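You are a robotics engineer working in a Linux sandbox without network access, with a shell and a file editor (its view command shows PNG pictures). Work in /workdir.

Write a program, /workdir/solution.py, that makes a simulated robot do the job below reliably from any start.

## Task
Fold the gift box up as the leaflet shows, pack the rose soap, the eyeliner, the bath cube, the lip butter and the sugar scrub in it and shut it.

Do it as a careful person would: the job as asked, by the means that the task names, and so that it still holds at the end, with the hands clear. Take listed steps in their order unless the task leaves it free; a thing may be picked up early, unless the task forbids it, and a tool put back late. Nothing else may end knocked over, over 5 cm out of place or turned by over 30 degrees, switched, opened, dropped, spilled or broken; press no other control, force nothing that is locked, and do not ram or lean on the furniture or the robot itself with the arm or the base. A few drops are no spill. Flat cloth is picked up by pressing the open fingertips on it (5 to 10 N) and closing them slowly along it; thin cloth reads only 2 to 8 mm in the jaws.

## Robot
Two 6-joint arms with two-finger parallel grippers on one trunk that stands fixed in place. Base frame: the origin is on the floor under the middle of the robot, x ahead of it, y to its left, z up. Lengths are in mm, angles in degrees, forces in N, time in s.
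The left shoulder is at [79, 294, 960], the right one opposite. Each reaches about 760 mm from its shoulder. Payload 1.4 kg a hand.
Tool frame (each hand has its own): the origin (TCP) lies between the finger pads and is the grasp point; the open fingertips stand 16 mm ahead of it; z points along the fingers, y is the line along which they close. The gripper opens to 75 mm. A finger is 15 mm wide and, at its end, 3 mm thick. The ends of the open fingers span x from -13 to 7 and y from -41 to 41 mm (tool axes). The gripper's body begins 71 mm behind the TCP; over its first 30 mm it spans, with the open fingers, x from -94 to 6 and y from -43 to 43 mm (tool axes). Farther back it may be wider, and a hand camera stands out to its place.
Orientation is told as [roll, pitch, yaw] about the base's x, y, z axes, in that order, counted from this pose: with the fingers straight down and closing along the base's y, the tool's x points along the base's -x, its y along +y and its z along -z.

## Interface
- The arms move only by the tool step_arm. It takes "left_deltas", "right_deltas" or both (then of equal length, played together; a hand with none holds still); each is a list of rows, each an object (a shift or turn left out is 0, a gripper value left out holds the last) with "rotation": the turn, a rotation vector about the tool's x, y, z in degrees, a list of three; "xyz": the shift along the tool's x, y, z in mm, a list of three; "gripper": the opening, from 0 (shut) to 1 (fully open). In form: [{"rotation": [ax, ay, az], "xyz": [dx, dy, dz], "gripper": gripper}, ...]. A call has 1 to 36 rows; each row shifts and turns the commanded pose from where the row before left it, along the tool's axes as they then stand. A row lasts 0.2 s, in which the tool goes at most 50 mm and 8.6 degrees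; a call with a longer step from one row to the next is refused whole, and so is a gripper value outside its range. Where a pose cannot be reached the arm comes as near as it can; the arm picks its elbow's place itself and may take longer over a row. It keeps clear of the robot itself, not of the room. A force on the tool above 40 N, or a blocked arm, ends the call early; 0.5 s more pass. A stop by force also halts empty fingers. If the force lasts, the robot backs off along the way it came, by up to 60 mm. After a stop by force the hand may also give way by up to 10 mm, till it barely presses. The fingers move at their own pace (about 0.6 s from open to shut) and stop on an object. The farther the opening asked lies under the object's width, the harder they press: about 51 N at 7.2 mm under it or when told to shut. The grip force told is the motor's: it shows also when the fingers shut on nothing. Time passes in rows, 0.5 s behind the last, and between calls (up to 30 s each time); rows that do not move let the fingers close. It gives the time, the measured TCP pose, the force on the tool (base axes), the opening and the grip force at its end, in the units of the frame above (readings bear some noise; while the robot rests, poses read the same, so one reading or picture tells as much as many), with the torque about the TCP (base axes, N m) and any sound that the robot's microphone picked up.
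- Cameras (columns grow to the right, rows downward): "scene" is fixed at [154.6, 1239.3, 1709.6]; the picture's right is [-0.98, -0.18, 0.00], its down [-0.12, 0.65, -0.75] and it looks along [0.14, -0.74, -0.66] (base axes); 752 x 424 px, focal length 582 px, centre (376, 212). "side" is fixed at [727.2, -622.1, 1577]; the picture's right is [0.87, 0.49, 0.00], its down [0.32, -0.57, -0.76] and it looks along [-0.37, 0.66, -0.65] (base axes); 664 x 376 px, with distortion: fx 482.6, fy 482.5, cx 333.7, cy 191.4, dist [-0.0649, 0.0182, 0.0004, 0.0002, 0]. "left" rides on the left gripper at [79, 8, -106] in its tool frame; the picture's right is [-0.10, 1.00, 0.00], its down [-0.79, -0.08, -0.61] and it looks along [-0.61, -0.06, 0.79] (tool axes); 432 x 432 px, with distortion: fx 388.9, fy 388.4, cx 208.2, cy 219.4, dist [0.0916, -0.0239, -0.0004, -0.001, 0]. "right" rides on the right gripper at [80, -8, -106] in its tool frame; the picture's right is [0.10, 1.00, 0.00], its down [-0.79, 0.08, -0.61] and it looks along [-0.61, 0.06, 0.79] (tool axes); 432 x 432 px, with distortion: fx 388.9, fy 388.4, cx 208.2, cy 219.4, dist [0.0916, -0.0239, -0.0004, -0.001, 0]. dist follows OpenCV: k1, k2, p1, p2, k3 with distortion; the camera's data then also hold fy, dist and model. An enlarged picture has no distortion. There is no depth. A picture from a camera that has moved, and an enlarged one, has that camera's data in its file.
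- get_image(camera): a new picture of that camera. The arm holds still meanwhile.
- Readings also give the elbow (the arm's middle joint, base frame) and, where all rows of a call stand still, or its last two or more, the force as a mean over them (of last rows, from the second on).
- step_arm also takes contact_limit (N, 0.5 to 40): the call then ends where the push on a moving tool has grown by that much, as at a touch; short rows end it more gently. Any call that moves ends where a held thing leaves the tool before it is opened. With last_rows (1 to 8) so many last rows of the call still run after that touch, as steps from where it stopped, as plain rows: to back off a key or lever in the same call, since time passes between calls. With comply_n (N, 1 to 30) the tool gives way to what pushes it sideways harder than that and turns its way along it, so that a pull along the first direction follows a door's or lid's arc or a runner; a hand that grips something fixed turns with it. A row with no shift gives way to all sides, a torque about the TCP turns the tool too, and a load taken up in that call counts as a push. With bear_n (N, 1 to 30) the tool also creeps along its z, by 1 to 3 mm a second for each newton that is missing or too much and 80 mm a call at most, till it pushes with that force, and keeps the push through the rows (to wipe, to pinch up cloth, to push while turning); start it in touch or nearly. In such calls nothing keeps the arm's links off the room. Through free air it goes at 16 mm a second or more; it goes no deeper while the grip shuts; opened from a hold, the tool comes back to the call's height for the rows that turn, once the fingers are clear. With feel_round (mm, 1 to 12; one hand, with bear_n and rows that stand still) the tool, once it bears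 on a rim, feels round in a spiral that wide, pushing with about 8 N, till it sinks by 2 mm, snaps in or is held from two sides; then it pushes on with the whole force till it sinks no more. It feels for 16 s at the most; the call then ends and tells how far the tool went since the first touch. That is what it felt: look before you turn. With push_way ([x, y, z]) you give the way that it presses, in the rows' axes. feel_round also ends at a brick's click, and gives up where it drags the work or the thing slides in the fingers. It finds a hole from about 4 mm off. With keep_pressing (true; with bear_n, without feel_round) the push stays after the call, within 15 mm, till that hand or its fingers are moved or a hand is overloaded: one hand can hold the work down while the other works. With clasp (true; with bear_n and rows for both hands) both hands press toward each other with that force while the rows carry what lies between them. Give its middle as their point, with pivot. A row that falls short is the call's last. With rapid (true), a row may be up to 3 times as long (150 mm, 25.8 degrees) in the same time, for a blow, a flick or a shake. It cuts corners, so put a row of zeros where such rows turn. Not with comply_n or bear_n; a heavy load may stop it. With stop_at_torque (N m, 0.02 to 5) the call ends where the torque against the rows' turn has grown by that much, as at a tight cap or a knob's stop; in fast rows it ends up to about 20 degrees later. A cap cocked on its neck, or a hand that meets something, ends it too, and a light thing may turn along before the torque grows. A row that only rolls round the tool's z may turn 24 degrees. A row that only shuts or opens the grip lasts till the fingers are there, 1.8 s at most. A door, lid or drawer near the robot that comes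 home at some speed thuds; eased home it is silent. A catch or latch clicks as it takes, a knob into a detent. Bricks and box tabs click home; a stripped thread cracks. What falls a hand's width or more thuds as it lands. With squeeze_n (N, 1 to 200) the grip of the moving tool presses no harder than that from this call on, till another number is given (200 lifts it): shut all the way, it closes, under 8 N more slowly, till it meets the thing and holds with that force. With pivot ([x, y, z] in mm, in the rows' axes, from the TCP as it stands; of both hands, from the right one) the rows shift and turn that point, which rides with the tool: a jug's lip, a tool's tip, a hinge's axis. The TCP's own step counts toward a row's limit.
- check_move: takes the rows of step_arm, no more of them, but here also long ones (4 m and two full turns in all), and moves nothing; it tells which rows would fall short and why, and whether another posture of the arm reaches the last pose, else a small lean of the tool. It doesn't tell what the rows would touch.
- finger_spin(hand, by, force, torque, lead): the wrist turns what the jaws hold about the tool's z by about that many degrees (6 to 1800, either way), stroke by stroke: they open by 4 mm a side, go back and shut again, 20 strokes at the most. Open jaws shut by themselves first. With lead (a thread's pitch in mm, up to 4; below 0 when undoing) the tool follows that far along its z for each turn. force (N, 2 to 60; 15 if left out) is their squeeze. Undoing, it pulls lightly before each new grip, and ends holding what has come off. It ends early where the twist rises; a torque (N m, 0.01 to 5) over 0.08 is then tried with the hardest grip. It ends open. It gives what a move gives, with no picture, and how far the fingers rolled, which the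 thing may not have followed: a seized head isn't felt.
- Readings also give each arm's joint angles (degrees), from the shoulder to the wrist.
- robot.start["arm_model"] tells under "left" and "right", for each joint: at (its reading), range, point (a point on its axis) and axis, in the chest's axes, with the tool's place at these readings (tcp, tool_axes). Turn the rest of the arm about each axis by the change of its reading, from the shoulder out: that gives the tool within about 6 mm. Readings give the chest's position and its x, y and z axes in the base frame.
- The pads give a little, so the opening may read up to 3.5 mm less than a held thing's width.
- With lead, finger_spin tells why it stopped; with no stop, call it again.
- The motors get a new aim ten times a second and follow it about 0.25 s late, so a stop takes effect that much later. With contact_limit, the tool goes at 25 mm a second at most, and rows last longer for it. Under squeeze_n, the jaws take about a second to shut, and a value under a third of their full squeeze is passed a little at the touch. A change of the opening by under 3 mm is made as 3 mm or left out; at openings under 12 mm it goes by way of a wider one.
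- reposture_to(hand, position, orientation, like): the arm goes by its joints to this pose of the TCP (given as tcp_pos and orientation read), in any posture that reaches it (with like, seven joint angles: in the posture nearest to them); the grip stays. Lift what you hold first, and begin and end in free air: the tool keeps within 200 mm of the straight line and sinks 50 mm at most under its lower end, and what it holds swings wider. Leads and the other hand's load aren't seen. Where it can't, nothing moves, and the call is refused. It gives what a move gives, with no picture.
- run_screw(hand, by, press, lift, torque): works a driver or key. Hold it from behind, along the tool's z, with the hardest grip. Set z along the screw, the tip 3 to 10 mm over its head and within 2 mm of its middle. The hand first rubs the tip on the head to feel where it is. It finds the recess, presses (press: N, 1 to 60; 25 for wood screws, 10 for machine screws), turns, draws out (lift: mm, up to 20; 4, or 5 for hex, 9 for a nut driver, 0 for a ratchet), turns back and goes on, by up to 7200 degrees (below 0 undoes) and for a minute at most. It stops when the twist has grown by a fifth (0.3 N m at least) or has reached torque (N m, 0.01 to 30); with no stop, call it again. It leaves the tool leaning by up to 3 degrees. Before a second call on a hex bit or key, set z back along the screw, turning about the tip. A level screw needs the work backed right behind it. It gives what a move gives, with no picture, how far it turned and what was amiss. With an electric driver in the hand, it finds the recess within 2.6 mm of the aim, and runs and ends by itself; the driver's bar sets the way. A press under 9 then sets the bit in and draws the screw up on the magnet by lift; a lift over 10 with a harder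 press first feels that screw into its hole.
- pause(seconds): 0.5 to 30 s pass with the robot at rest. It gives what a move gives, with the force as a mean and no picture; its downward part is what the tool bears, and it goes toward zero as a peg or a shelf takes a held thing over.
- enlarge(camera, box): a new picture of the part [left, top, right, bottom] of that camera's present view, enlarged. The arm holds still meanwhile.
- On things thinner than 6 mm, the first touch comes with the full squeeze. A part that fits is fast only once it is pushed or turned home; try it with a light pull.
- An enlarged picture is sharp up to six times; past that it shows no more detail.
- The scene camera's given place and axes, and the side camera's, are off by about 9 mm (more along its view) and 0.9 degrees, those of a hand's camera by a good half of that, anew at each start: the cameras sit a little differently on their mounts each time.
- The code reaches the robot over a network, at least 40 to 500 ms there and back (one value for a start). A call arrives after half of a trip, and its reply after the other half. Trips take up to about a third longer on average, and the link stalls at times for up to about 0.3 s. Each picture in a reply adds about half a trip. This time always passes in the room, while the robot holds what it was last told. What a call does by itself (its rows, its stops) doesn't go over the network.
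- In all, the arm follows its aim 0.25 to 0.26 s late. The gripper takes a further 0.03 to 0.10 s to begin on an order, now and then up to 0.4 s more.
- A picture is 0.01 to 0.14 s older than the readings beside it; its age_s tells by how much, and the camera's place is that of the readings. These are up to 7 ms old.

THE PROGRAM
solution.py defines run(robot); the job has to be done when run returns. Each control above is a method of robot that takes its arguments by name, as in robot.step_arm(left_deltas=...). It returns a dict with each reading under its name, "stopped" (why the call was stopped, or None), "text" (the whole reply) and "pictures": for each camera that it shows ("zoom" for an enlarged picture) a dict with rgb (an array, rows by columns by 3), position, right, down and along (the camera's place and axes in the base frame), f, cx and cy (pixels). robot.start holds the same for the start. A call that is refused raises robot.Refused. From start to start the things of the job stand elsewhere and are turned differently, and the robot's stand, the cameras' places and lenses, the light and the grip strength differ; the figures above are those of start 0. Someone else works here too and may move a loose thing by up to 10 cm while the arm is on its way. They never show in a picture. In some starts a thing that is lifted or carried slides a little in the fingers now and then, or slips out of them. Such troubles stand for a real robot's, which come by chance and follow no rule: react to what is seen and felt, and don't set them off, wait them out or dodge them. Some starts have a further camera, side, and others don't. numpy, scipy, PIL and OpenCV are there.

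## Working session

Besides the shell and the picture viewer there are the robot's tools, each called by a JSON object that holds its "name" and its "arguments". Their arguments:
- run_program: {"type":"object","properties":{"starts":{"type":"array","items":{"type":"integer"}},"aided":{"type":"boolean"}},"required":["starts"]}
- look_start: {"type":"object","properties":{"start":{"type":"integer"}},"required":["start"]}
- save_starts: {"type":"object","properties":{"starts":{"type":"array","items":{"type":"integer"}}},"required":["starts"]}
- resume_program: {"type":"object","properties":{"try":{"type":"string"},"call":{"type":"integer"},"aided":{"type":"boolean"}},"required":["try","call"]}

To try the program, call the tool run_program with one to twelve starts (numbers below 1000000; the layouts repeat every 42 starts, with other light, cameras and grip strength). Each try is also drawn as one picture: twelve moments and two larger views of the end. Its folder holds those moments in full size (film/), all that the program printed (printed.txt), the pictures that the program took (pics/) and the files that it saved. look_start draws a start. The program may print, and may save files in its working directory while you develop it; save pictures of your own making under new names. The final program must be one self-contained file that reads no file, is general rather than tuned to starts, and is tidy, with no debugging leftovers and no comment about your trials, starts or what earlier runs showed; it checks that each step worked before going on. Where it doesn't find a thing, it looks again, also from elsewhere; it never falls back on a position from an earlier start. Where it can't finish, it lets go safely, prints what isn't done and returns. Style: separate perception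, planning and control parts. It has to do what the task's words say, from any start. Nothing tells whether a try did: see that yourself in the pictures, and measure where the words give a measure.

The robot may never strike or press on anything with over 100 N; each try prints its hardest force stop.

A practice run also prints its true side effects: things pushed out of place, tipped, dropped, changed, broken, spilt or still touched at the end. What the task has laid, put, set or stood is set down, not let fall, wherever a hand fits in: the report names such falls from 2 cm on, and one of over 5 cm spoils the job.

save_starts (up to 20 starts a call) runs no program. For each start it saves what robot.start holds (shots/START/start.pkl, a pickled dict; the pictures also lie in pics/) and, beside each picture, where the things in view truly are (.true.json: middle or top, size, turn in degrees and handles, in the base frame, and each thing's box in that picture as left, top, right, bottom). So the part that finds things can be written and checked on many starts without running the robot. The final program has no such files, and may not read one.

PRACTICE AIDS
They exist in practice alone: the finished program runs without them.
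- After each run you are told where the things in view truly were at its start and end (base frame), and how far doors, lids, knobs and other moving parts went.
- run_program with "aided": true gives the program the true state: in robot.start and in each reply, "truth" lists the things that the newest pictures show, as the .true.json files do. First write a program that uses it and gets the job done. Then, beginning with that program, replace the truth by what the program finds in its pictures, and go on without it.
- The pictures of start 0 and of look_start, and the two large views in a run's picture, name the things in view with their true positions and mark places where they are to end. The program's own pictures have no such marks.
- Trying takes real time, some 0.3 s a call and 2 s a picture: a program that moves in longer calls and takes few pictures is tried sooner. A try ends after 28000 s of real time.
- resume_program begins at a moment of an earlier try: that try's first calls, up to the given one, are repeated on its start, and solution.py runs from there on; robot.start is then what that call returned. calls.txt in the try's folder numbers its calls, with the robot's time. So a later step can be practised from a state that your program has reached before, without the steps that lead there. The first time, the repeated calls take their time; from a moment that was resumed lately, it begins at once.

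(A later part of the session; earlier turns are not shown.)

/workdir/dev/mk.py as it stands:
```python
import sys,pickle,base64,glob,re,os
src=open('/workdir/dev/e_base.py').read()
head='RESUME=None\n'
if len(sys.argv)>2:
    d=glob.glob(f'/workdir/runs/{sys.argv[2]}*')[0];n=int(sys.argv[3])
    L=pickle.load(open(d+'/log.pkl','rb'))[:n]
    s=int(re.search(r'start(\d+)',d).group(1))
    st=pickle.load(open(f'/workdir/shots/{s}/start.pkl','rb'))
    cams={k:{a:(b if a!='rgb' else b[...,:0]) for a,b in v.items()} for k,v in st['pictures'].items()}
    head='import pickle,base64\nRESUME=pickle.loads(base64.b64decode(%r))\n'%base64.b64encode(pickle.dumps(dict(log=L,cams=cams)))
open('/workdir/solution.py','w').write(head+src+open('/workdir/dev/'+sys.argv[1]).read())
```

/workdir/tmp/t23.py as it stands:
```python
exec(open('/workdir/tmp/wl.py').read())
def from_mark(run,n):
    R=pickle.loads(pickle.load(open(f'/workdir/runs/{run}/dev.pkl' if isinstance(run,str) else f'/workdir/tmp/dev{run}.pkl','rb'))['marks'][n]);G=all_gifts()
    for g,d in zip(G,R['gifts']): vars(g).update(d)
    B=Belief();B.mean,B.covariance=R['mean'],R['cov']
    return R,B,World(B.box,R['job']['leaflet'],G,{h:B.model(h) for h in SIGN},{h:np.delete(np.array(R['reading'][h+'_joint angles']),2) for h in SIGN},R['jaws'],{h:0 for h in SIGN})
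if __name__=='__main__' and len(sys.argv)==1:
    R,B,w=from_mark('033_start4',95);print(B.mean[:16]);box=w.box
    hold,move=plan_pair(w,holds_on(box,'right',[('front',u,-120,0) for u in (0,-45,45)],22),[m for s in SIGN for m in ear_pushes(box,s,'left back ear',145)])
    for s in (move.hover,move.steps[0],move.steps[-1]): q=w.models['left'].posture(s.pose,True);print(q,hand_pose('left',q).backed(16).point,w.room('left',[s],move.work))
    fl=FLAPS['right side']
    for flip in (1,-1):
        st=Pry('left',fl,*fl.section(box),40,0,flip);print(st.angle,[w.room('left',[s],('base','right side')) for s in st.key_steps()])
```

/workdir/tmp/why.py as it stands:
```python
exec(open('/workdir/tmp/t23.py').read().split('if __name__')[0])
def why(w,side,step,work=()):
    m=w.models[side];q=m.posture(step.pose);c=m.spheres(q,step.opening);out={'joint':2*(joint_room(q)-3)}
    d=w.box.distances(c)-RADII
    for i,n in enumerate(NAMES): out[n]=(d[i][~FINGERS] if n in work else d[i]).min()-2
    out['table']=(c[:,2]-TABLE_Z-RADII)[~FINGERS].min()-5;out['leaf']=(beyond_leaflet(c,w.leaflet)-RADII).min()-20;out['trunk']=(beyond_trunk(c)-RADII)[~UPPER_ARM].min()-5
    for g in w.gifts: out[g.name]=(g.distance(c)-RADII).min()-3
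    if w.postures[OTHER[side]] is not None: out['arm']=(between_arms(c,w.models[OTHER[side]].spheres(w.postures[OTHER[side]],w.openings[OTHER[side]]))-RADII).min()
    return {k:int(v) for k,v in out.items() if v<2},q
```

```bash
cd /workdir; sed -n 1,300p src/m_job.py
```

```text
# ======================================================================================
# Control: looking and moving about
# ======================================================================================

GOOD_FIT = 0.55
PLAIN_SIGHT = 0.7


def moves_of(plan, work):
    if not plan.moves:
        raise Trouble(f"the hands find no room to {work}")
    return plan.moves


class Worker:
    """Keeps the picture of the table up to date, and brings the hands to where they work."""

    def __init__(self, robot):
        self.belief = Belief()
        self.hands = Hands(robot, self.belief)
        self.gifts, self.leaflet, self.table = all_gifts(), None, None
        self.calibrated, self.busy, self.random = set(), set(), np.random.default_rng(0)

    @property
    def box(self):
        return self.belief.box

    @property
    def idle(self):
        return [side for side in SIGN if side not in self.busy]

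    @property
    def world(self):
        return World(self.box, self.leaflet, [gift for gift in self.gifts if gift.place is not None],
                     {side: self.belief.model(side) for side in SIGN}, {side: self.hands.posture(side) for side in SIGN},
                     dict(self.hands.jaws), {side: 0 if side in self.calibrated else 20 for side in SIGN})

    def travel(self, side, posture, opening):
        for _ in range(3):
            path = self.world.route(side, posture, max(opening, self.hands.jaws[side]))
            if path and self.hands.travel(side, path, opening):
                return
            if not path and posture is not PARKED and OTHER[side] in self.idle:
                self.park(OTHER[side])
        raise Trouble(f"the {side} arm finds no free way")

    def park(self, side):
        self.travel(side, PARKED, self.hands.jaws[side])

    def make_way(self, side, steps):
        """Park the other arm if it is idle and near some steps of this one."""
        world, other = self.world, OTHER[side]
        spheres = world.models[other].spheres(world.postures[other], JAWS)
        if other in self.idle and (between_arms(world.spheres(side, steps), spheres) - RADII).min() < 15:
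            self.park(other)

    def go(self, side, step):
        self.make_way(side, [step])
        self.travel(side, self.belief.model(side).posture(step.pose, exact=True), step.opening)

    def approach(self, move):
        self.make_way(move.side, move.key_steps())
        self.go(move.side, move.hover)
        self.busy.add(move.side)

    def begin(self, move):
        self.approach(move)
        self.hands.settle(move.side, move.hover, 2.0)
        if not self.hands.move(move.side, move.steps[0]):
            raise Trouble(f"the {move.side} hand met something")

    def work(self, ways, **options):
        if not self.hands.insist(ways, **options):
            raise Trouble(f"the {' and '.join(ways)} hand was stopped")

    def let_go(self, side, gap=0.0, way=UP * HOVER):
        """Stop pressing, open the jaws by a gap, and draw the hand back."""
        step = self.hands.step(side)
        if gap:
            step = replace(step, opening=min(self.hands.width(side) + gap, JAWS))
        self.hands.insist({side: [step, step, step] + step.line(step.shifted(way), 4)}, squeeze_n=200)
        self.busy.discard(side)

    def release(self):
        """Let go with each hand that is at work."""
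        for side in sorted(self.busy):
            holding = self.hands.width(side) > self.hands.jaws[side] + 1.5
            self.let_go(side, 25 * holding, HOVER * unit(UP - self.hands.pose(side).axes[:, 2]))

    def withdraw(self):
        for side in SIGN:
            self.park(side)

    def recover(self):
        """See how things stand after a step has gone wrong."""
        if len(self.calibrated) < len(SIGN):
            self.withdraw()
        else:
            self.belief.expect()
            self.inspect()

    def look(self, name, reach=0.0):
        """Fit the box to a new picture; gives how well it fits."""
        frame = None if name in SIGN else self.belief.camera(self.hands.samples[name]).frame(self.box.corners(), 25 + reach / 2)
        return self.belief.update(self.hands.picture(name, frame), reach)

    def look_well(self, sides, distances, reach=0.0):
        """Look at the box from where one of some hands learns most."""
        world, best = self.world, (-np.inf, None, None)
        for side in sides:
            for posture in lookouts(world, side, self.box.corners(), distances, self.random):
                gain = self.belief.promise(self.hands.samples[side].moved({**world.postures, side: posture}))
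                best = max(best, (gain - 0.02 * world.effort(side, posture), side, posture), key=lambda option: option[0])
        if best[1] is None:
            return 0.0
        self.travel(*best[1:], JAWS)
        return self.look(best[1], reach)

    def inspect(self, reach=0.0):
        """Look at the box till its place and its creases are known."""
        self.look("scene", reach)
        for attempt in range(8):
            if self.look_well(self.idle, (220, 380), reach) < GOOD_FIT:
                if attempt % 2:
                    reach = 110.0
                    self.belief.expect_place(self.box.place, 30, 10)
                    self.look("scene", reach)
            elif self.belief.doubts()[:3].max() < 2 and self.belief.doubts().max() < 3 + attempt:
                return
        raise Trouble("the box can't be made out")

    def find_box(self):
        """Find the blank and the leaflet, and learn how the arms and cameras truly stand."""
        scene = self.hands.picture("scene")
        self.belief.mask(scene)
        self.leaflet = find_leaflet(scene, self.belief.camera(scene))[0]
        for name in ("scene", "left", "right"):
            view = scene if name == "scene" else self.hands.picture(name)
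            if self.belief.find_blank(view) > 0.1 and self.belief.update(view) > GOOD_FIT:
                break
        else:
            raise Trouble("the blank can't be seen")
        for side in SIGN:
            if sum(self.look_well([side], (190, 330)) > GOOD_FIT for _ in range(5)) < 3:
                raise Trouble(f"the {side} camera can't make the blank out")
            self.calibrated.add(side)
            self.park(side)
        self.look("scene")
        later = self.hands.picture("scene")
        self.belief.mask(later)
        self.leaflet = max((find_leaflet(view, self.belief.camera(view)) for view in (scene, later)), key=lambda found: found[1])[0]


# ======================================================================================
# Control: the gifts
# ======================================================================================

class Carrier(Worker):
    """Finds the gifts and carries them."""

    def sight(self, gift, view):
        self.belief.mask(view)
        return find_gift(view, self.belief.camera(view), gift, self.box, self.leaflet)

    def spot(self, gift, view):
        """Take a gift's place from a picture if it plainly shows there."""
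        score, place, level = self.sight(gift, view)
        if score > PLAIN_SIGHT:
            gift.found(place, level)
        return score > PLAIN_SIGHT

    def look_down(self, point):
        """A picture of a point from as steeply above as a hand can take it, or None."""
        world, options = self.world, []
        for side in self.idle:
            for posture in lookouts(world, side, [point], (210, 300), self.random):
                eye = world.models[side].pose(posture).at(LENS[side])
                if world.box.crossings(eye, point + grid((0, 0, 0), (25, 25, 0), (25, 25, 1))).min() > 0:
                    options.append((unit(eye - point)[2] - 0.002 * world.effort(side, posture), side, posture))
        if not options:
            return None
        _, side, posture = max(options, key=lambda option: option[0])
        self.travel(side, posture, JAWS)
        return self.hands.picture(side)

    def seek(self, gift):
        """Find a gift with a hand's camera: where the scene camera shows it, where it last lay, then all around."""
        score, hint, _ = self.sight(gift, self.hands.picture("scene"))
        likely = [place for place in (hint if score > 0.5 else None, gift.place) if place is not None]
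        around = grid((440, -60, 0), (190, 280, 0), (127, 140, 1))
        around = around[np.argsort(np.linalg.norm(around - flat((likely or [self.box.at(0, -300)])[-1]), axis=1))]
        for place in likely + list(around):
            view = self.look_down(flat(place, TABLE_Z + 22))
            if view and self.spot(gift, view):
                return view
        raise Trouble(f"the {gift.name} can't be found")

    def find_gifts(self):
        scene, views = self.hands.picture("scene"), []
        for gift in self.gifts:
            self.spot(gift, scene)
        for gift in self.gifts:
            if not any(self.spot(gift, view) for view in views):
                views.append(self.seek(gift))
        self.table = Table(self.box, self.leaflet, self.gifts)

    def reach_for(self, gift, goals, level):
        """Bring a hand over a gift, following it if it has been moved; gives the plan to carry it from there."""
        for _ in range(6):
            plan = plan_carry(self.world, gift, goals, level)
            if plan is None:
                raise Trouble(f"the hands find no way to carry the {gift.name}")
            grip, before = plan[0], gift.place
            self.make_way(grip.side, plan[2])
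            self.go(grip.side, grip.around(JAWS).shifted(UP * 50))
            if not self.spot(gift, self.hands.picture(grip.side)):
                self.seek(gift)
            if np.abs(gift.place - before).max() < 10 and (plan := plan_carry(self.world, gift, goals, level, [(0, grip)])):
                return plan
        raise Trouble(f"the {gift.name} doesn't stay in its place")

    def carry(self, gift, goals, level):
        """Take a gift to one of some places, set it down, and see where it lies."""
        grip, place, steps = self.reach_for(gift, goals, level)
        side, hands, around = grip.side, self.hands, grip.around(9)
        self.busy.add(side)
        hands.move(side, around.shifted(UP * 24))
        hands.settle(side, around.shifted(UP * 24))
        done = hands.move(side, around, 8) and hands.follow({side: [replace(around, opening=0)] * 2}, squeeze_n=14)
        if done and abs(hands.width(side) - grip.width) < 9 and hands.follow({side: steps[:-1]}) and hands.width(side) > 10:
            hands.touch(side, steps[-1])
            gift.place, gift.level = place, level
        self.let_go(side, 9)
        hands.follow({side: [replace(hands.step(side), opening=JAWS)] * 2})
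        if not self.spot(gift, hands.picture(side)):
            self.seek(gift)

    def clear(self, boxes, spheres):
        """Set the gifts aside that lie in the way of some work."""
        for _ in range(3 * len(self.gifts)):
            gifts = in_the_way(self.gifts, boxes, spheres)
            if not gifts:
                return
            gift = min(gifts, key=lambda gift: (grips(self.world, gift) or [(np.inf,)])[0][0])
            self.carry(gift, aside_places(self.world, self.table, gift, boxes, spheres), TABLE_Z)
        raise Trouble("the gifts can't be cleared away")

    def pack(self):
        for gift in self.gifts:
            for attempt in itertools.count():
                if gift.level > TABLE_Z and np.linalg.norm(self.box.local(gift.middle)[:2] - BEDS[gift.name]) < 9 + 3 * attempt:
                    break
                if attempt == 5:
                    raise Trouble(f"the {gift.name} doesn't come to lie in the box")
                self.carry(gift, *packing_goals(self.world, self.table, gift))


# ======================================================================================
# Control: the box
# ======================================================================================

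class Folder(Carrier):
    """Folds the box and shuts it."""

    def arrange(self, planner, work):
        """Move the box, and the gifts in its way, till a planner finds good moves for some work; gives these."""
        for attempt in range(5):
            world = self.world
            place, plan = best_place(world, self.table, planner)
            if place is None or attempt > 1:
                crowded = planner(world)
                if crowded.moves and (attempt > 1 or crowded.cost < plan.cost + 8):
                    return crowded.moves
            spheres = [centres for move in moves_of(plan, work) for centres in world.spheres(move.side, move.key_steps())]
            self.clear([self.box] if place is None else slide(self.box, place), spheres)
            if place is not None:
                self.slide(*moves_of(plan_slide(self.world, place), "slide the box"))
        raise Trouble(f"the hands find no room to {work}")

    def slide(self, move):
        side, steps = move.side, move.steps
        if steps[0].force.any():
            self.approach(move)
            rise = UP * self.hands.touch(side, steps[0].pressing(NO_FORCE))
            steps = [step.shifted(rise) for step in [steps[0].pressing(steps[0].force * UP)] * 2 + steps]
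        else:
            self.begin(move)
            steps = [replace(steps[0], opening=0)] * 2 + steps[1:]
        self.work({side: steps}, squeeze_n=15)
        self.let_go(side, 26)
        self.belief.expect_place(move.boxes[-1].place, 15, 5)
        self.belief.expect()
        self.inspect()

    def hold(self, hold):
        side, step = hold.side, hold.steps[0]
        self.approach(hold)
        free = step.pressing(NO_FORCE)
```

```bash
cd /workdir; sed -n 301,500p src/m_job.py; cat dev2/common.py dev2/all.py dev2/mk.py
```

```text
        rise = UP * self.hands.touch(side, free)
        self.work({side: free.shifted(rise).line(step.shifted(rise), 4)[1:]})

    def stroke(self, flap, work):
        """Make one stroke at a flap, staying at its peak so that the crease sets, and see what it has done."""
        hands = self.hands
        stroke, = self.arrange(lambda world: plan_stroke(world, flap), work)
        side = stroke.side
        self.approach(stroke)
        self.look(side)
        stroke = stroke.renewed(self.box)
        stroke = replace(stroke, hinge=stroke.hinge + UP * hands.touch(side, stroke.start))
        if hands.insist({side: stroke.press() + stroke.steps()}, squeeze_n=stroke.squeeze):
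            hands.wait(stroke.seconds)
            hands.insist({side: stroke.release()}, squeeze_n=200)
        else:
            here = hands.step(side)
            opened = replace(here, opening=JAWS).shifted(UP * ((JAWS - here.opening) / 2 * abs(here.pose.axes[2, 1]) + 5))
            hands.insist({side: here.line(opened, 5) + opened.line(replace(stroke.hover, opening=JAWS), 6)}, squeeze_n=200)
        self.busy.discard(side)
        self.belief.expect({flap.creases[-1]: stroke.outcome})
        self.inspect()
        return stroke

    def fold(self, name, goal, least):
        """Bend a flap till it rests at its goal, or till more strokes would gain nothing."""
        flap, full_strokes = FLAPS[name], 0
        for _ in range(12):
            if flap.angle(self.box) >= (goal if full_strokes < 3 else least):
                return
            full_strokes += self.stroke(flap, f"fold the {name} up").peak == flap.peak
        if flap.angle(self.box) < least:
            raise Trouble(f"the {name} doesn't stay up")

    def fold_sides(self):
        for name in sorted(SIDES, key=lambda name: plan_stroke(self.world, FLAPS[name]).cost):
            self.fold(name, 82, 76)

    def fold_ears(self):
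        """Fold the four ears in. The inner wall's edge is eased off the table first, as there is no room for that later."""
        if max(self.box[ear] for ear in EARS[2:]) < 20:
            self.fold("inner", 14, 10)
        for ear in EARS:
            for attempt in itertools.count():
                if self.box[ear] > 72 - 4 * attempt:
                    break
                if attempt == 4:
                    raise Trouble(f"the {ear} doesn't stay in")
                self.push_ear(ear)

    def push_ear(self, ear):
        hold, push = self.arrange(lambda world: plan_ear(world, ear), f"fold the {ear} in")
        wall = PANELS[ear].parent
        self.hold(hold)
        self.begin(push)
        self.belief.expect({ear: (85, 20), wall: (self.box[wall] - 4, 3.5)})
        self.work({push.side: push.steps})
        self.hands.wait(2)
        self.work({push.side: [step.pressing(NO_FORCE) for step in push.steps[-2:-7:-1]]})
        self.let_go(push.side)
        self.let_go(hold.side)
        self.inspect()

    def roll_front(self):
        """Fold the front wall up and roll it over the ears till its tabs sit in the floor's slots."""
        for attempt in itertools.count():
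            if self.box["front"] > 82 and self.box["top"] + self.box["inner"] > 168:
                return
            if attempt == 3:
                raise Trouble("the front wall's tabs don't take")
            for name in SIDES:
                if self.box[name] < 82:
                    self.stroke(replace(FLAPS[name], peak=95), f"set the {name} upright")
            hold, roll = self.arrange(plan_roll, "roll the front wall")
            self.hold(hold)
            self.begin(roll)
            self.belief.expect({name: (angle, 3) for name, angle in zip(FRONT_WALL + SIDES, ROLL[-1][:3] + (88,) * 4)})
            locked = False
            try:
                for first, second in zip(roll.steps, roll.steps[1:]):
                    self.work({roll.side: first.line(second, 4)}, squeeze_n=30)
                self.let_go(hold.side)
                locked = self.lock(roll.side, hold.side)
            finally:
                angles = ((90, 2), (90, 2), (90, 2)) if locked else ((55, 20), (30, 5), (68, 20))
                self.belief.expect(dict(zip(FRONT_WALL, angles)))
            self.let_go(roll.side, 30 if locked else 52)
            self.inspect()

    def lock(self, pinching, pressing):
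        """Press the rolled wall's top down, easing and renewing the pinch on it, till the tabs click."""
        hands, clicks = self.hands, self.hands.clicks
        self.look(pressing)
        press, = moves_of(plan_one(self.world, ridge_presses(self.box, pressing)), "press the front wall home")
        self.approach(press)
        ridge = press.steps[0].shifted(UP * hands.touch(pressing, press.steps[0]))
        for force in (12, 22, 29, 35, 35, 37):
            if hands.clicks > clicks + 1:
                break
            hands.follow({pressing: [ridge.pressing(-force * UP)] * 4})
            if force > 20:
                hands.grip(pinching, 13, squeeze_n=200)
                hands.grip(pinching, 0)
        self.let_go(pressing)
        return hands.clicks > clicks

    def fold_lid_flaps(self):
        for name in WINGS:
            self.fold(name, 83, 79)
        self.fold("tuck", 52, 42)

    def raise_back(self):
        """Lift the lid by its tuck, then push it upright, which folds the back wall up."""
        if self.box["back"] > 25:
            return
        hold, lift = self.arrange(plan_lift, "lift the lid")
        side = lift.side
        self.hold(hold)
        self.begin(lift)
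        self.belief.expect({"back": (20, 10), "tuck": (self.box["tuck"], 4)})
        self.work({side: [replace(lift.steps[0], opening=0)] * 2 + lift.steps[1:14]}, squeeze_n=15)
        self.hands.wait(3)
        self.work({side: lift.steps[14:]})
        self.let_go(side, 21, -60 * lift.steps[-1].pose.axes[:, 2])
        self.inspect()
        push, = moves_of(plan_one(self.world, lid_pushes(self.box, side, UPRIGHT)), "push the lid up")
        self.begin(push)
        self.belief.expect({"back": (36, 10), "lid": (self.box["lid"], 2)})
        self.work({side: push.steps})
        self.hands.wait(4)
        self.work({side: [step.pressing(NO_FORCE) for step in push.steps[:1:-2]]})
        self.let_go(side, 0, 45 * (UP + self.box.axes[:, 1]))
        self.let_go(hold.side)
        self.inspect()
        if self.box["back"] < 15:
            raise Trouble("the back wall doesn't stay up")

    def shut(self):
        """Push the lid over, tuck its flap in behind the front wall, and press it down."""
        for attempt in itertools.count():
            if self.box["back"] + self.box["lid"] > 175:
                return
            if attempt == 3:
                raise Trouble("the lid doesn't stay shut")
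            hold, push, _ = self.arrange(plan_shut, "shut the lid")
            self.hold(hold)
            self.begin(push)
            try:
                self.tuck_in(hold, push)
            finally:
                self.belief.expect({"back": (88, 4), "lid": (88, 15), "tuck": (85, 3), **{name: (88, 2) for name in WINGS}})
            self.inspect()

    def tuck_in(self, hold, push):
        box, side = self.box, push.side
        self.work({side: push.steps})
        self.work({side: [lid_follows(push, swung(box, LEANING), reach) for reach in np.linspace(130, 55, 6)]})
        self.let_go(hold.side, 0, -100 * hold.steps[0].pose.axes[:, 2])
        self.work({side: [lid_follows(push, swung(box, angle), 55) for angle in np.linspace(LEANING, HALF_SHUT, 4)]})
        self.belief.expect({"back": (90, 2), "lid": (HALF_SHUT - 90, 4)})
        self.look_well([hold.side], (220, 380))
        box = self.box
        tuck, = moves_of(plan_one(self.world, tuck_pushes(swung(box, HALF_SHUT), hold.side)), "push the tuck in")
        self.begin(tuck)
        self.work({tuck.side: tuck.steps[:10]})
        self.work({tuck.side: tuck.steps[10:], side: [lid_follows(push, state, 55) for state in tuck.boxes[10:]]})
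        self.let_go(tuck.side, 0, 50 * UP - 40 * box.axes[:, 1])
        self.work({side: [lid_follows(push, swung(box, TUCKED + 2), reach).pressing(-4 * UP) for reach in np.linspace(55, 135, 6)]})
        self.work({side: [lid_follows(push, swung(box, angle), 135).pressing(-6 * UP) for angle in np.linspace(TUCKED + 2, 180, 6)]})
        self.hands.wait(4)
        self.let_go(side)


# ======================================================================================
# Control: the job
# ======================================================================================

def run(robot):
    folder = Folder(robot)
    tasks = [("find the box", folder.find_box), ("find the gifts", folder.find_gifts), ("fold the sides up", folder.fold_sides),
             ("fold the ears in", folder.fold_ears), ("roll the front wall", folder.roll_front),
             ("fold the lid's flaps", folder.fold_lid_flaps), ("fold the back wall up", folder.raise_back),
             ("pack the gifts", folder.pack), ("shut the lid", folder.shut), ("draw the hands back", folder.withdraw)]
    for done, (_, task) in enumerate(tasks):
        for attempt in range(4):
            try:
                if attempt:
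                    folder.recover()
                task()
                break
            except (Trouble, robot.Refused) as trouble:
                reason = trouble
                folder.release()
        else:
            print(f"Not done: {', '.join(name for name, _ in tasks[done:])}. Reason: {reason}.")
            return
    print("The box is folded, packed and shut.")
def mstr(job, m):
    if isinstance(m, Stroke): return '%s %s a%.0f in%.0f top%d lean%d K%.1f' % (type(m).__name__, short(m.flap.creases[-1]), m.angle, m.inside, m.top, m.lean, job.world.stiffness(m.side, m.start))
    p = m.steps[0].pose; return '%s at %s z %s x %s c%.0f' % (m.side[0], job.box.local(p.point).astype(int), np.round(p.axes[:, 2] @ job.box.axes, 1), np.round(p.axes[:, 0] @ job.box.axes, 1), m.cost)
def hook(cls, name, before=None, after=None):
    f = getattr(cls, name)
    def g(job, *a, **k):
        t = time.process_time()
        if before: before(job, *a)
        r = f(job, *a, **k)
        if after: after(job, r, time.process_time() - t, *a)
        return r
    setattr(cls, name, g)
def fresh(): return {n: a for n, a in tangles().items() if n in INDEX and DEV['truth'][n]['call'] > DEV.get('since', 0)}
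RESCUE = True
def _inspect(job, reach=0.0):
    DEV['since'] = DEV['calls']; DEV['group'] = DEV['calls']; err = None
    try: _inspect0(job, reach)
    except Trouble as e: err = e
    DEV['group'] = None; T = fresh(); bad = {n: job.box[n] - a for n, a in T.items() if abs(job.box[n] - a) > 5}; d = job.box.place - tplace()
    print('SEEN', 'n%d' % sum(v['call'] > DEV['since'] for v in DEV['views']), '%d,%d,%d' % tuple(job.box.place), ' '.join('%s=%.0f' % (short(n), job.box[n]) + ('(%+.0f)' % (job.box[n] - T[n]) if abs(job.box[n] - T.get(n, job.box[n])) > 2 else '') for n in sorted(NAMES[1:]) if abs(job.box[n]) > 5 or n in bad))
    if T and (bad or err or np.abs(d).max() > 20):
        print('WRONG', err, bad, d)
        if RESCUE:
            for n, a in T.items():
                if n in bad or job.belief.spread(n) > 3: job.belief.expect_angle(n, a, 1.5)
            job.belief.expect_place(tplace() + getattr(job, 'off', 0), 3, 1); job.look('scene'); job.look_well(job.idle, (220, 380)); err = None
    elif T: job.off = d
    if err: raise err
    if not job.busy: mark(job, 'seen', True)
_inspect0 = Worker.inspect; Worker.inspect = _inspect
_init0 = Trouble.__init__
def _tinit(self, *a): Exception.__init__(self, *a); print('TROUBLE', DEV['calls'], *a)
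Trouble.__init__ = _tinit
TASKS = 'find_box find_gifts fold_sides fold_ears roll_front fold_lid_flaps raise_back pack shut'.split()
for _n in TASKS: hook(Folder, _n, after=lambda job, r, t, n=_n: mark(job, n))
hook(Folder, 'arrange', after=lambda job, r, t, p, work: print('PLAN', DEV['calls'], '%.0fs' % t, ' | '.join(mstr(job, m) for m in r)))
hook(Folder, 'slide', before=lambda job, m: print('SLIDE', job.box.place, m.boxes[-1].place, m.work[:1], mstr(job, m)))
def gerr(job, g, place):
    t = DEV['truth'].get(g.name)
    return '' if not t or place is None else 'err %s tilt %s z%.0f' % (np.r_[place[:2] - t['centre'][:2] - getattr(job, 'off', np.zeros(3))[:2], 0 if g.round else wrap(place[2] - t['yaw'], 180)].astype(int), t['tilt'], t['foot_top_z'][0])
def _sight(job, r, t, g, view):
    print('  sight #%d' % view.call, view.name, short(g.name), '%.2f' % r[0], None if r[1] is None else r[1].astype(int), gerr(job, g, r[1]))
    DEV['views'].append(dict(call=view.call, name=view.name, meta=view.meta, png=view.jpg, postures=view.postures, openings=view.openings, mean=job.belief.mean.copy(), cov=job.belief.covariance.copy(), truth=copy.deepcopy(DEV['truth']), gift=g.name, leaflet=job.leaflet, found=r))
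hook(Carrier, 'sight', after=_sight)
hook(Carrier, 'reach_for', after=lambda job, r, t, g, *a: print('CARRY', DEV['calls'], g.name, r[0].side, r[0].across, r[0].lean, g.place.astype(int), r[1].astype(int)))
hook(Carrier, 'carry', after=lambda job, *a: mark(job, 'carried', True))
hook(Hands, 'grip', after=lambda h, r, t, side, o: show(JOB[0], side, 'grip'))
_run0 = run
def whole(skip=(), stop=None):
    def body(job):
        globals()['Folder'] = lambda robot: job
        for n in list(skip) + (TASKS[TASKS.index(stop):] if stop else []): setattr(job, n, lambda: None)
        _run0(job.hands.robot); print('END t%.0f' % job.hands.reading['time'], tstr())
    return wrap_run(body, Folder)
run = whole(TASKS[:2] if RESUME else ())
import sys,pickle,glob
src=''.join(open(f).read() for f in sorted(glob.glob('/workdir/src/*.py')))
if len(sys.argv)>1:
    res=None
    if len(sys.argv)>2:
        d=[f'/workdir/runs/{sys.argv[2]}']
        M=pickle.load(open(d[0]+'/dev.pkl','rb'))['marks'];n=int(sys.argv[3]);res=(n,M[n])
    src+=open('/workdir/dev2/harness.py').read()+'RESUME=%r\n'%(res,)+open('/workdir/dev2/common.py').read()+open('/workdir/dev2/'+sys.argv[1]).read()
open('/workdir/solution.py','w').write(src);compile(src,'s','exec')
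```

```bash
cd /workdir; cat dev2/harness.py; cat dev2/x10.py; cat tmp/ds.py; cat tmp/ed.py; ls runs | tail -15; ls runs/048_start41
```

```text
# ---------------- dev harness ----------------
import pickle, time, traceback, sys
np.set_printoptions(precision=1, suppress=True, linewidth=200)
LOGF = open('log.txt', 'w'); say = print
def print(*a): say(*a, file=LOGF, flush=True)
DEV = dict(calls=0, views=[], marks={}, log=[], truth={})
def tname(n): return n.replace('gift box ','').replace(' wall','').replace('wall ','').replace('lid wing','wing').replace('lid flap','tuck')
def short(n): return ''.join(w[0] for w in n.split()) if ' ' in n else n[:3]
_call0 = Hands._call
def _call(self, tool, **a):
    r = _call0(self, tool, **a); DEV['calls'] += 1
    for t in r.get('truth') or []: DEV['truth'][tname(t['name'])] = dict(t, call=DEV['calls'])
    DEV['log'].append(dict(call=DEV['calls'], tool=tool, r={k: v for k, v in self.reading.items() if k not in ('pictures', 'arm_model')}))
    if r.get('stopped') or 'out of reach' in r.get('text', ''): print('  STOP', DEV['calls'], str(r['stopped'])[:90], [x[:150] for x in r['text'].split('\n') if 'reach' in x])
    snd = [x for x in r.get('text', '').split('\n') if any(w in x.lower() for w in ('sound', 'click', 'thud', 'heard'))]
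    if snd: print('  SOUND', DEV['calls'], snd)
    return r
Hands._call = _call
def tangles(): return {n: t['now'] for n, t in DEV['truth'].items() if 'now' in t}
def tplace():
    g = DEV['truth'].get('gift box'); return np.array([*g['centre'][:2], g['yaw']]) if g else np.zeros(3)
def tstr():
    g = DEV['truth'].get('gift box')
    if not g: return ''
    return '%d,%d,%d%s ' % (*tplace(), ' T%d' % g['tilt'] if g['tilt'] else '') + ' '.join('%s=%.0f%s' % (short(n), a, '' if DEV['truth'][n]['call'] == DEV['calls'] else '?') for n, a in sorted(tangles().items()) if abs(a) > 1.5 and (DEV['truth'][n]['call'] == DEV['calls'] or VERBOSE > 1))
def show(job, side, tag=''):
    h = job.hands; P = h.pose(side); p = job.box.local(P.point); y = P.axes[:, 1]
    print(' ', tag, '#%d t%.0f' % (DEV['calls'], h.reading['time']), side[0], p, 'tilt%.1f' % np.degrees(np.arcsin(y[2] * np.sign(y @ (P.point - job.box.centre)))), 'F', np.round(h.reading[side + '_wrist_force']).astype(int), 'w%.1f/%.0f g%.0f' % (h.width(side), h.jaws[side], h.reading[side + '_grip_force']), '|', tstr())
VERBOSE = 1
JOB = []
_follow0 = Hands.follow
def _follow(self, ways, **k):
    r = _follow0(self, ways, **k)
    if JOB and VERBOSE > 0 and max(map(len, ways.values())) > 2:
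        for side in ways: show(JOB[0], side, sys._getframe(1).f_code.co_name[:6])
    return r
Hands.follow = _follow
_play0 = Hands._play
def _play(self, ways, **k):
    r = _play0(self, ways, **k)
    if not r and 'body' in self.reading['text']:
        for side, w in ways.items():
            d = np.array([beyond_trunk(arm_spheres(side, a, o))[~UPPER_ARM] - RADII[~UPPER_ARM] for a, o in w]); i = d.min(0).argmin()
            print('   trunk', d.min(1), 'sphere', (SPHERE_CENTRE[~UPPER_ARM][i] - ZERO_HAND.point) @ ZERO_HAND.axes, SPHERE_LINK[~UPPER_ARM][i], 'aim', w[-1][0])
    return r
Hands._play = _play
_view0 = Hands._view
def _view(self, name, picture):
    v = _view0(self, name, picture); v.call = DEV['calls']; v.meta = {k: x for k, x in picture.items() if k != 'rgb'}; v.jpg = cv2.imencode('.png', picture['rgb'])[1]
    return v
Hands._view = _view
_update0 = Belief.update
def _update(self, view, *a, **k):
    rec = dict(call=view.call, name=view.name, meta=view.meta, png=view.jpg, postures=view.postures, openings=view.openings, mean=self.mean.copy(), cov=self.covariance.copy(), args=(a, k), group=DEV.get('group'), truth=copy.deepcopy(DEV['truth']))
    DEV['views'].append(rec); s = _update0(self, view, *a, **k); rec['after'] = self.mean.copy(); rec['share'] = s
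    if VERBOSE > 0:
        T = tangles(); d = ' '.join('%s%+.0f' % (short(n), self.box[n] - T[n]) for n in T if n in INDEX and DEV['truth'][n]['call'] == DEV['calls'] and abs(self.box[n] - T[n]) > 4)
        print('  look #%d %s %.2f' % (view.call, view.name, s), self.box.place - tplace(), d)
    return s
Belief.update = _update
def mark(job, tag, quiet=False):
    h = job.hands
    DEV['marks'][DEV['calls']] = pickle.dumps(dict(tag=tag, mean=job.belief.mean, cov=job.belief.covariance, aims=h.aims, trims=h.trims, jaws=h.jaws, truth=DEV['truth'],
        reading={k: v for k, v in h.reading.items() if k not in ('pictures', 'arm_model', 'truth')}, start=DEV['start'],
        gifts=[dict(vars(g)) for g in job.gifts], table=job.table and job.table.reaches, job={k: v for k, v in vars(job).items() if k not in ('belief', 'hands', 'gifts', 'table') and not callable(v)}))
    if quiet: return print('  mark', DEV['calls'])
    print('MARK', tag, DEV['calls'], 't%.0f' % h.reading['time'], tstr())
class _Start:
    def __init__(s, robot, start): s.robot, s.start, s.Refused = robot, start, robot.Refused
    def __getattr__(s, k): return getattr(s.robot, k)
def begin(robot, cls):
    if RESUME is None:
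        st = robot.start
        DEV['start'] = {**{k: v for k, v in st.items() if k not in ('pictures', 'arm_model', 'truth')}, 'pictures': {n: {**p, 'rgb': p['rgb'].shape} for n, p in st['pictures'].items()}}
        for t in st.get('truth') or []: DEV['truth'][tname(t['name'])] = dict(t, call=0)
        return cls(robot)
    R = pickle.loads(RESUME[1]); DEV['calls'] = RESUME[0]; DEV['start'] = R['start']; DEV['truth'] = R['truth']
    job = cls(_Start(robot, {**R['start'], 'pictures': {n: {**p, 'rgb': np.zeros(p['rgb'], np.uint8)} for n, p in R['start']['pictures'].items()}}))
    h = job.hands; h.reading.update(R['reading']); h.reading.update(robot.start); h.aims, h.trims, h.jaws = R['aims'], R['trims'], R['jaws']
    job.belief.mean, job.belief.covariance = R['mean'], R['cov']; vars(job).update(R['job'])
    job.table = Table.__new__(Table); job.table.reaches = R['table']
    for g, d in zip(job.gifts, R['gifts']): vars(g).update(d)
    return job
def true_gifts(job):
    for g in job.gifts:
        t = DEV['truth'].get(g.name)
        if t: g.place = np.array([*t['centre'][:2], t['yaw']]) + np.r_[(job.box.place - tplace())[:2], 0]; g.level = t['foot_top_z'][0]
def true_angles(job, spread=2):
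    for n, a in tangles().items():
        if n in INDEX and abs(job.box[n] - a) > 1.5 and DEV['truth'][n]['call'] == DEV['calls']: job.belief.expect_angle(n, a, spread)
def dump():
    pickle.dump({k: DEV[k] for k in ('views', 'marks', 'log')}, open('dev.pkl', 'wb'))
def wrap_run(body, cls):
    def run(robot):
        try: JOB.append(begin(robot, cls)); body(JOB[0])
        except Exception: print(traceback.format_exc()); say(traceback.format_exc()[-300:])
        finally: dump()
    return run
def snap(job, name, tag, box=None):
    h = job.hands; r = h._call('enlarge', camera=name, box=box) if box else h._call('get_image', camera=name)
    DEV['snaps'] = DEV.get('snaps', 0) + 1
    cv2.imwrite('s%03d_%s.png' % (DEV['snaps'], tag), r['pictures']['zoom' if box else name]['rgb'][..., ::-1])
def body(job):
    h = job.hands; job.belief.expect_angle('back', 35, 2); box = job.box
    hold, move = plan_pair(job.world, ridge_holds(box, 'right'), lid_pushes(box, 'left', 145)); print('shut', mstr(job, hold), mstr(job, move))
    job.hold(hold); job.begin(move)
    for a, b in ((0, 13), (13, 19), (19, 22), (22, 25)): h.follow({'left': move.steps[a:b]})
    ax = move.steps[-1].pose.axes; u = box.local(move.steps[-1].pose.point)[0]
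    h.follow({'left': [lid_push(swung(box, 145), ax, u, s) for s in np.linspace(130, 55, 6)]})
    snap(job, 'scene', 'a', zoom(job, 'scene', 70, 0))
    st = h.step('right'); h.follow({'right': [st, st] + st.line(Step(st.pose.backed(100), 0), 4)})
    h.follow({'left': [lid_push(swung(box, a), ax, u, 55) for a in np.linspace(145, HALF_SHUT, 4)]})
    job.belief.expect_angle('back', 90, 3); job.belief.expect_angle('lid', HALF_SHUT - 90, 3); job.ax, job.u = ax, u; mark(job, 'half')
    m = min(feasible(job.world, [m for m in tuck_pushes(job.box, 'right') if m.room(job.world) > 0], 10), key=lambda x: x[0])[1]; print('tuck', mstr(job, m))
    job.go('right', m.hover); job.look('right'); job.begin(m)
    h.follow({'right': m.steps[:6]}); h.follow({'right': m.steps[6:10]}); snap(job, 'side', 'b', zoom(job, 'side', 45, -30))
    for a, b in ((10, 14), (14, 17)):
        h.follow({'right': m.steps[a:b], 'left': [lid_push(bx, ax, u, 55) for bx in m.boxes[a:b]]})
    snap(job, 'side', 'c', zoom(job, 'side', 45, -30))
    st = h.step('right'); h.follow({'right': [st, st] + st.line(st.shifted(-40 * box.axes[:, 1] + 50 * UP), 4)}); mark(job, 'tucked')
    h.follow({'left': [lid_push(swung(box, TUCKED + 2), ax, u, s).pressing(-4 * UP) for s in np.linspace(55, 135, 6)]})
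    h.follow({'left': [lid_push(swung(box, a), ax, u, 135).pressing(-6 * UP) for a in np.linspace(TUCKED + 2, 180, 6)]}); h.wait(4)
    job.let_go('left'); h.wait(10); snap(job, 'side', 'd', zoom(job, 'side', 45, -30)); mark(job, 'shut')
run = wrap_run(body, Folder)
exec(open('/workdir/tmp/why.py').read())
def views(run):
    for r in pickle.load(open(f'/workdir/runs/{run}/dev.pkl','rb'))['views']: yield r
def mk(r):
    rgb=cv2.imdecode(r['png'],1);v=View(r['name'],dict(r['meta'],rgb=rgb),r['postures'],r['openings']);B=Belief();B.mean,B.covariance=r['mean'].copy(),r['cov'].copy();return v,B,rgb
RUNS=[d.split('/')[-2] for d in sorted(glob.glob('/workdir/runs/0[3-9]*/dev.pkl'))]
def ed(f,*pairs):
    p='/workdir/src/%s.py'%f if '/' not in f else '/workdir/'+f;s=open(p).read()
    for a,b in zip(pairs[::2],pairs[1::2]):
        assert a in s,(f,a); s=s.replace(a,b)
    open(p,'w').write(s)
def between(f,a,b,new):
    p='/workdir/src/%s.py'%f if '/' not in f else '/workdir/'+f;s=open(p).read();i=s.index(a);j=s.index(b,i) if b else len(s)
    open(p,'w').write(s[:i]+new+s[j:])
039_start4
040_start4
041_start4
042_start4
043_start4
044_start4
045_start4
046_start4
047_start4
048_start1
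048_start12
048_start18
048_start21
048_start37
048_start41
calls.txt
dev.pkl
film
film.png
log.txt
pics
printed.txt
solution.py
```

```bash
cd /workdir; cat tmp/fake.py; cat tmp/why.py; cat tmp/all42.sh; cat tmp/lib.py
```

```text
# dry run with a perfect fake robot (no pictures of use)
import sys,runpy,pickle,numpy as np,os,json,glob
os.chdir('/workdir/tmp')
G=runpy.run_path(os.environ.get('SOL','/workdir/solution.py'));G=G['Hands'].__init__.__globals__
s=int(sys.argv[1]);st=pickle.load(open(f'/workdir/shots/{s}/start.pkl','rb'))
T={}
for f in glob.glob(f'/workdir/shots/{s}/pics/*.true.json'):
    for t in json.load(open(f))['things']: T[t['name']]=t
st['truth']=list(T.values())
class R:
    Refused=RuntimeError
    def __init__(s):
        s.start=st;s.r={k:v for k,v in st.items() if k not in('pictures','truth')};s.r['stopped']=None;s.r['text']=''
        if G.get('RESUME'): s.r.update(pickle.loads(G['RESUME'][1])['reading']);s.start=dict(s.r)
        s.p={h:G['hand_pose'](h,np.delete(np.array(s.r[h+'_joint angles']),2)).backed(16) for h in('left','right')}
    def step_arm(s,**k):
        for h in s.p:
            rows=k.get(h+'_deltas',[]);assert len(rows)<=36
            for r in rows:
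                p=s.p[h];s.p[h]=G['Pose'](p.at(np.array(r['xyz'])),p.axes@G['turn'](r.get('rotation',[0,0,0])))
                if 'gripper' in r: s.r[h+'_width']=max(75*r['gripper'],R.floor)
                q=G['solve_joints'](h,s.p[h].backed(-16));s.r[h+'_joint angles']=list(np.insert(q,2,0))
                if G['joint_room'](q)<0: print('LIMIT',q)
        s.r['time']+=.2*max(len(k.get(h+'_deltas',[])) for h in s.p)+.7;return dict(s.r)
    def get_image(s,camera): return dict(s.r,pictures={camera:st['pictures'][camera]})
    def enlarge(s,camera,box): return dict(s.r,pictures={'zoom':st['pictures'][camera]})
    def pause(s,seconds): return dict(s.r)
def _look(job,name,reach=0):
    B=job.belief;n=G['BOX_VALUES'];B.covariance[:n]=0;B.covariance[:,:n]=0;B.loosen(np.arange(n),np.ones(n)*.5);return .9
G['Worker'].look=_look;G['RESCUE']=False;G['fresh']=lambda:{}
def _sight(job,g,view):
    if g.place is not None: return 1,g.place,g.level
    t=T[g.name];return 1,np.array([*t['centre'][:2],t['yaw']])+np.r_[(job.box.place-G['tplace']())[:2],0],740.
G['Carrier'].sight=_sight
_r=G['Carrier'].reach_for
def _rf(job,*a):
    p=_r(job,*a);R.floor=p[0].width;return p
G['Carrier'].reach_for=_rf;R.floor=0
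G['hook'](G['Carrier'],'carry',after=lambda*a:setattr(R,'floor',0))
def _ck(h,*a): h.clicks+=1
G['hook'](G['Hands'],'grip',after=_ck)
if len(sys.argv)>2: G['Worker'].look_well=lambda job,*a:_look(job,0)
G['LOGF']=open('/workdir/tmp/log%d.txt'%s,'w')
G['dump']=lambda:pickle.dump(dict(marks=G['DEV']['marks']),open('/workdir/tmp/dev%d.pkl'%s,'wb'))
G['run'](R())
exec(open('/workdir/tmp/t23.py').read().split('if __name__')[0])
def why(w,side,step,work=()):
    m=w.models[side];q=m.posture(step.pose);c=m.spheres(q,step.opening);out={'joint':2*(joint_room(q)-3)}
    d=w.box.distances(c)-RADII
    for i,n in enumerate(NAMES): out[n]=(d[i][~FINGERS] if n in work else d[i]).min()-2
    out['table']=(c[:,2]-TABLE_Z-RADII)[~FINGERS].min()-5;out['leaf']=(beyond_leaflet(c,w.leaflet)-RADII).min()-20;out['trunk']=(beyond_trunk(c)-RADII)[~UPPER_ARM].min()-5
    for g in w.gifts: out[g.name]=(g.distance(c)-RADII).min()-3
    if w.postures[OTHER[side]] is not None: out['arm']=(between_arms(c,w.models[OTHER[side]].spheres(w.postures[OTHER[side]],w.openings[OTHER[side]]))-RADII).min()
    return {k:int(v) for k,v in out.items() if v<2},q
cd /workdir; for s in "$@"; do echo $s; done | OMP_NUM_THREADS=1 xargs -P2 -I{} python3 tmp/fake.py {} q >/dev/null 2>&1
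import glob,pickle,sys
for f in sorted(glob.glob('/workdir/src/[a-y]_*.py')): exec(compile(open(f).read(),f,'exec'))
from PIL import Image
np.set_printoptions(precision=1,suppress=True,linewidth=200)
def start(s): return pickle.load(open(f'/workdir/shots/{s}/start.pkl','rb'))
def truth(s):
    import json
    T={}
    for f in glob.glob(f'/workdir/shots/{s}/pics/*.true.json'):
        for t in json.load(open(f))['things']: T[t['name']]=t
    return T
def montage(ims,cols,out='/workdir/tmp/m.png'):
    h=max(i.shape[0] for i in ims);w=max(i.shape[1] for i in ims);M=np.zeros((h*((len(ims)+cols-1)//cols),w*cols,3),np.uint8)
    for k,i in enumerate(ims): M[k//cols*h:k//cols*h+i.shape[0],k%cols*w:k%cols*w+i.shape[1]]=i
    Image.fromarray(M).save(out)
```

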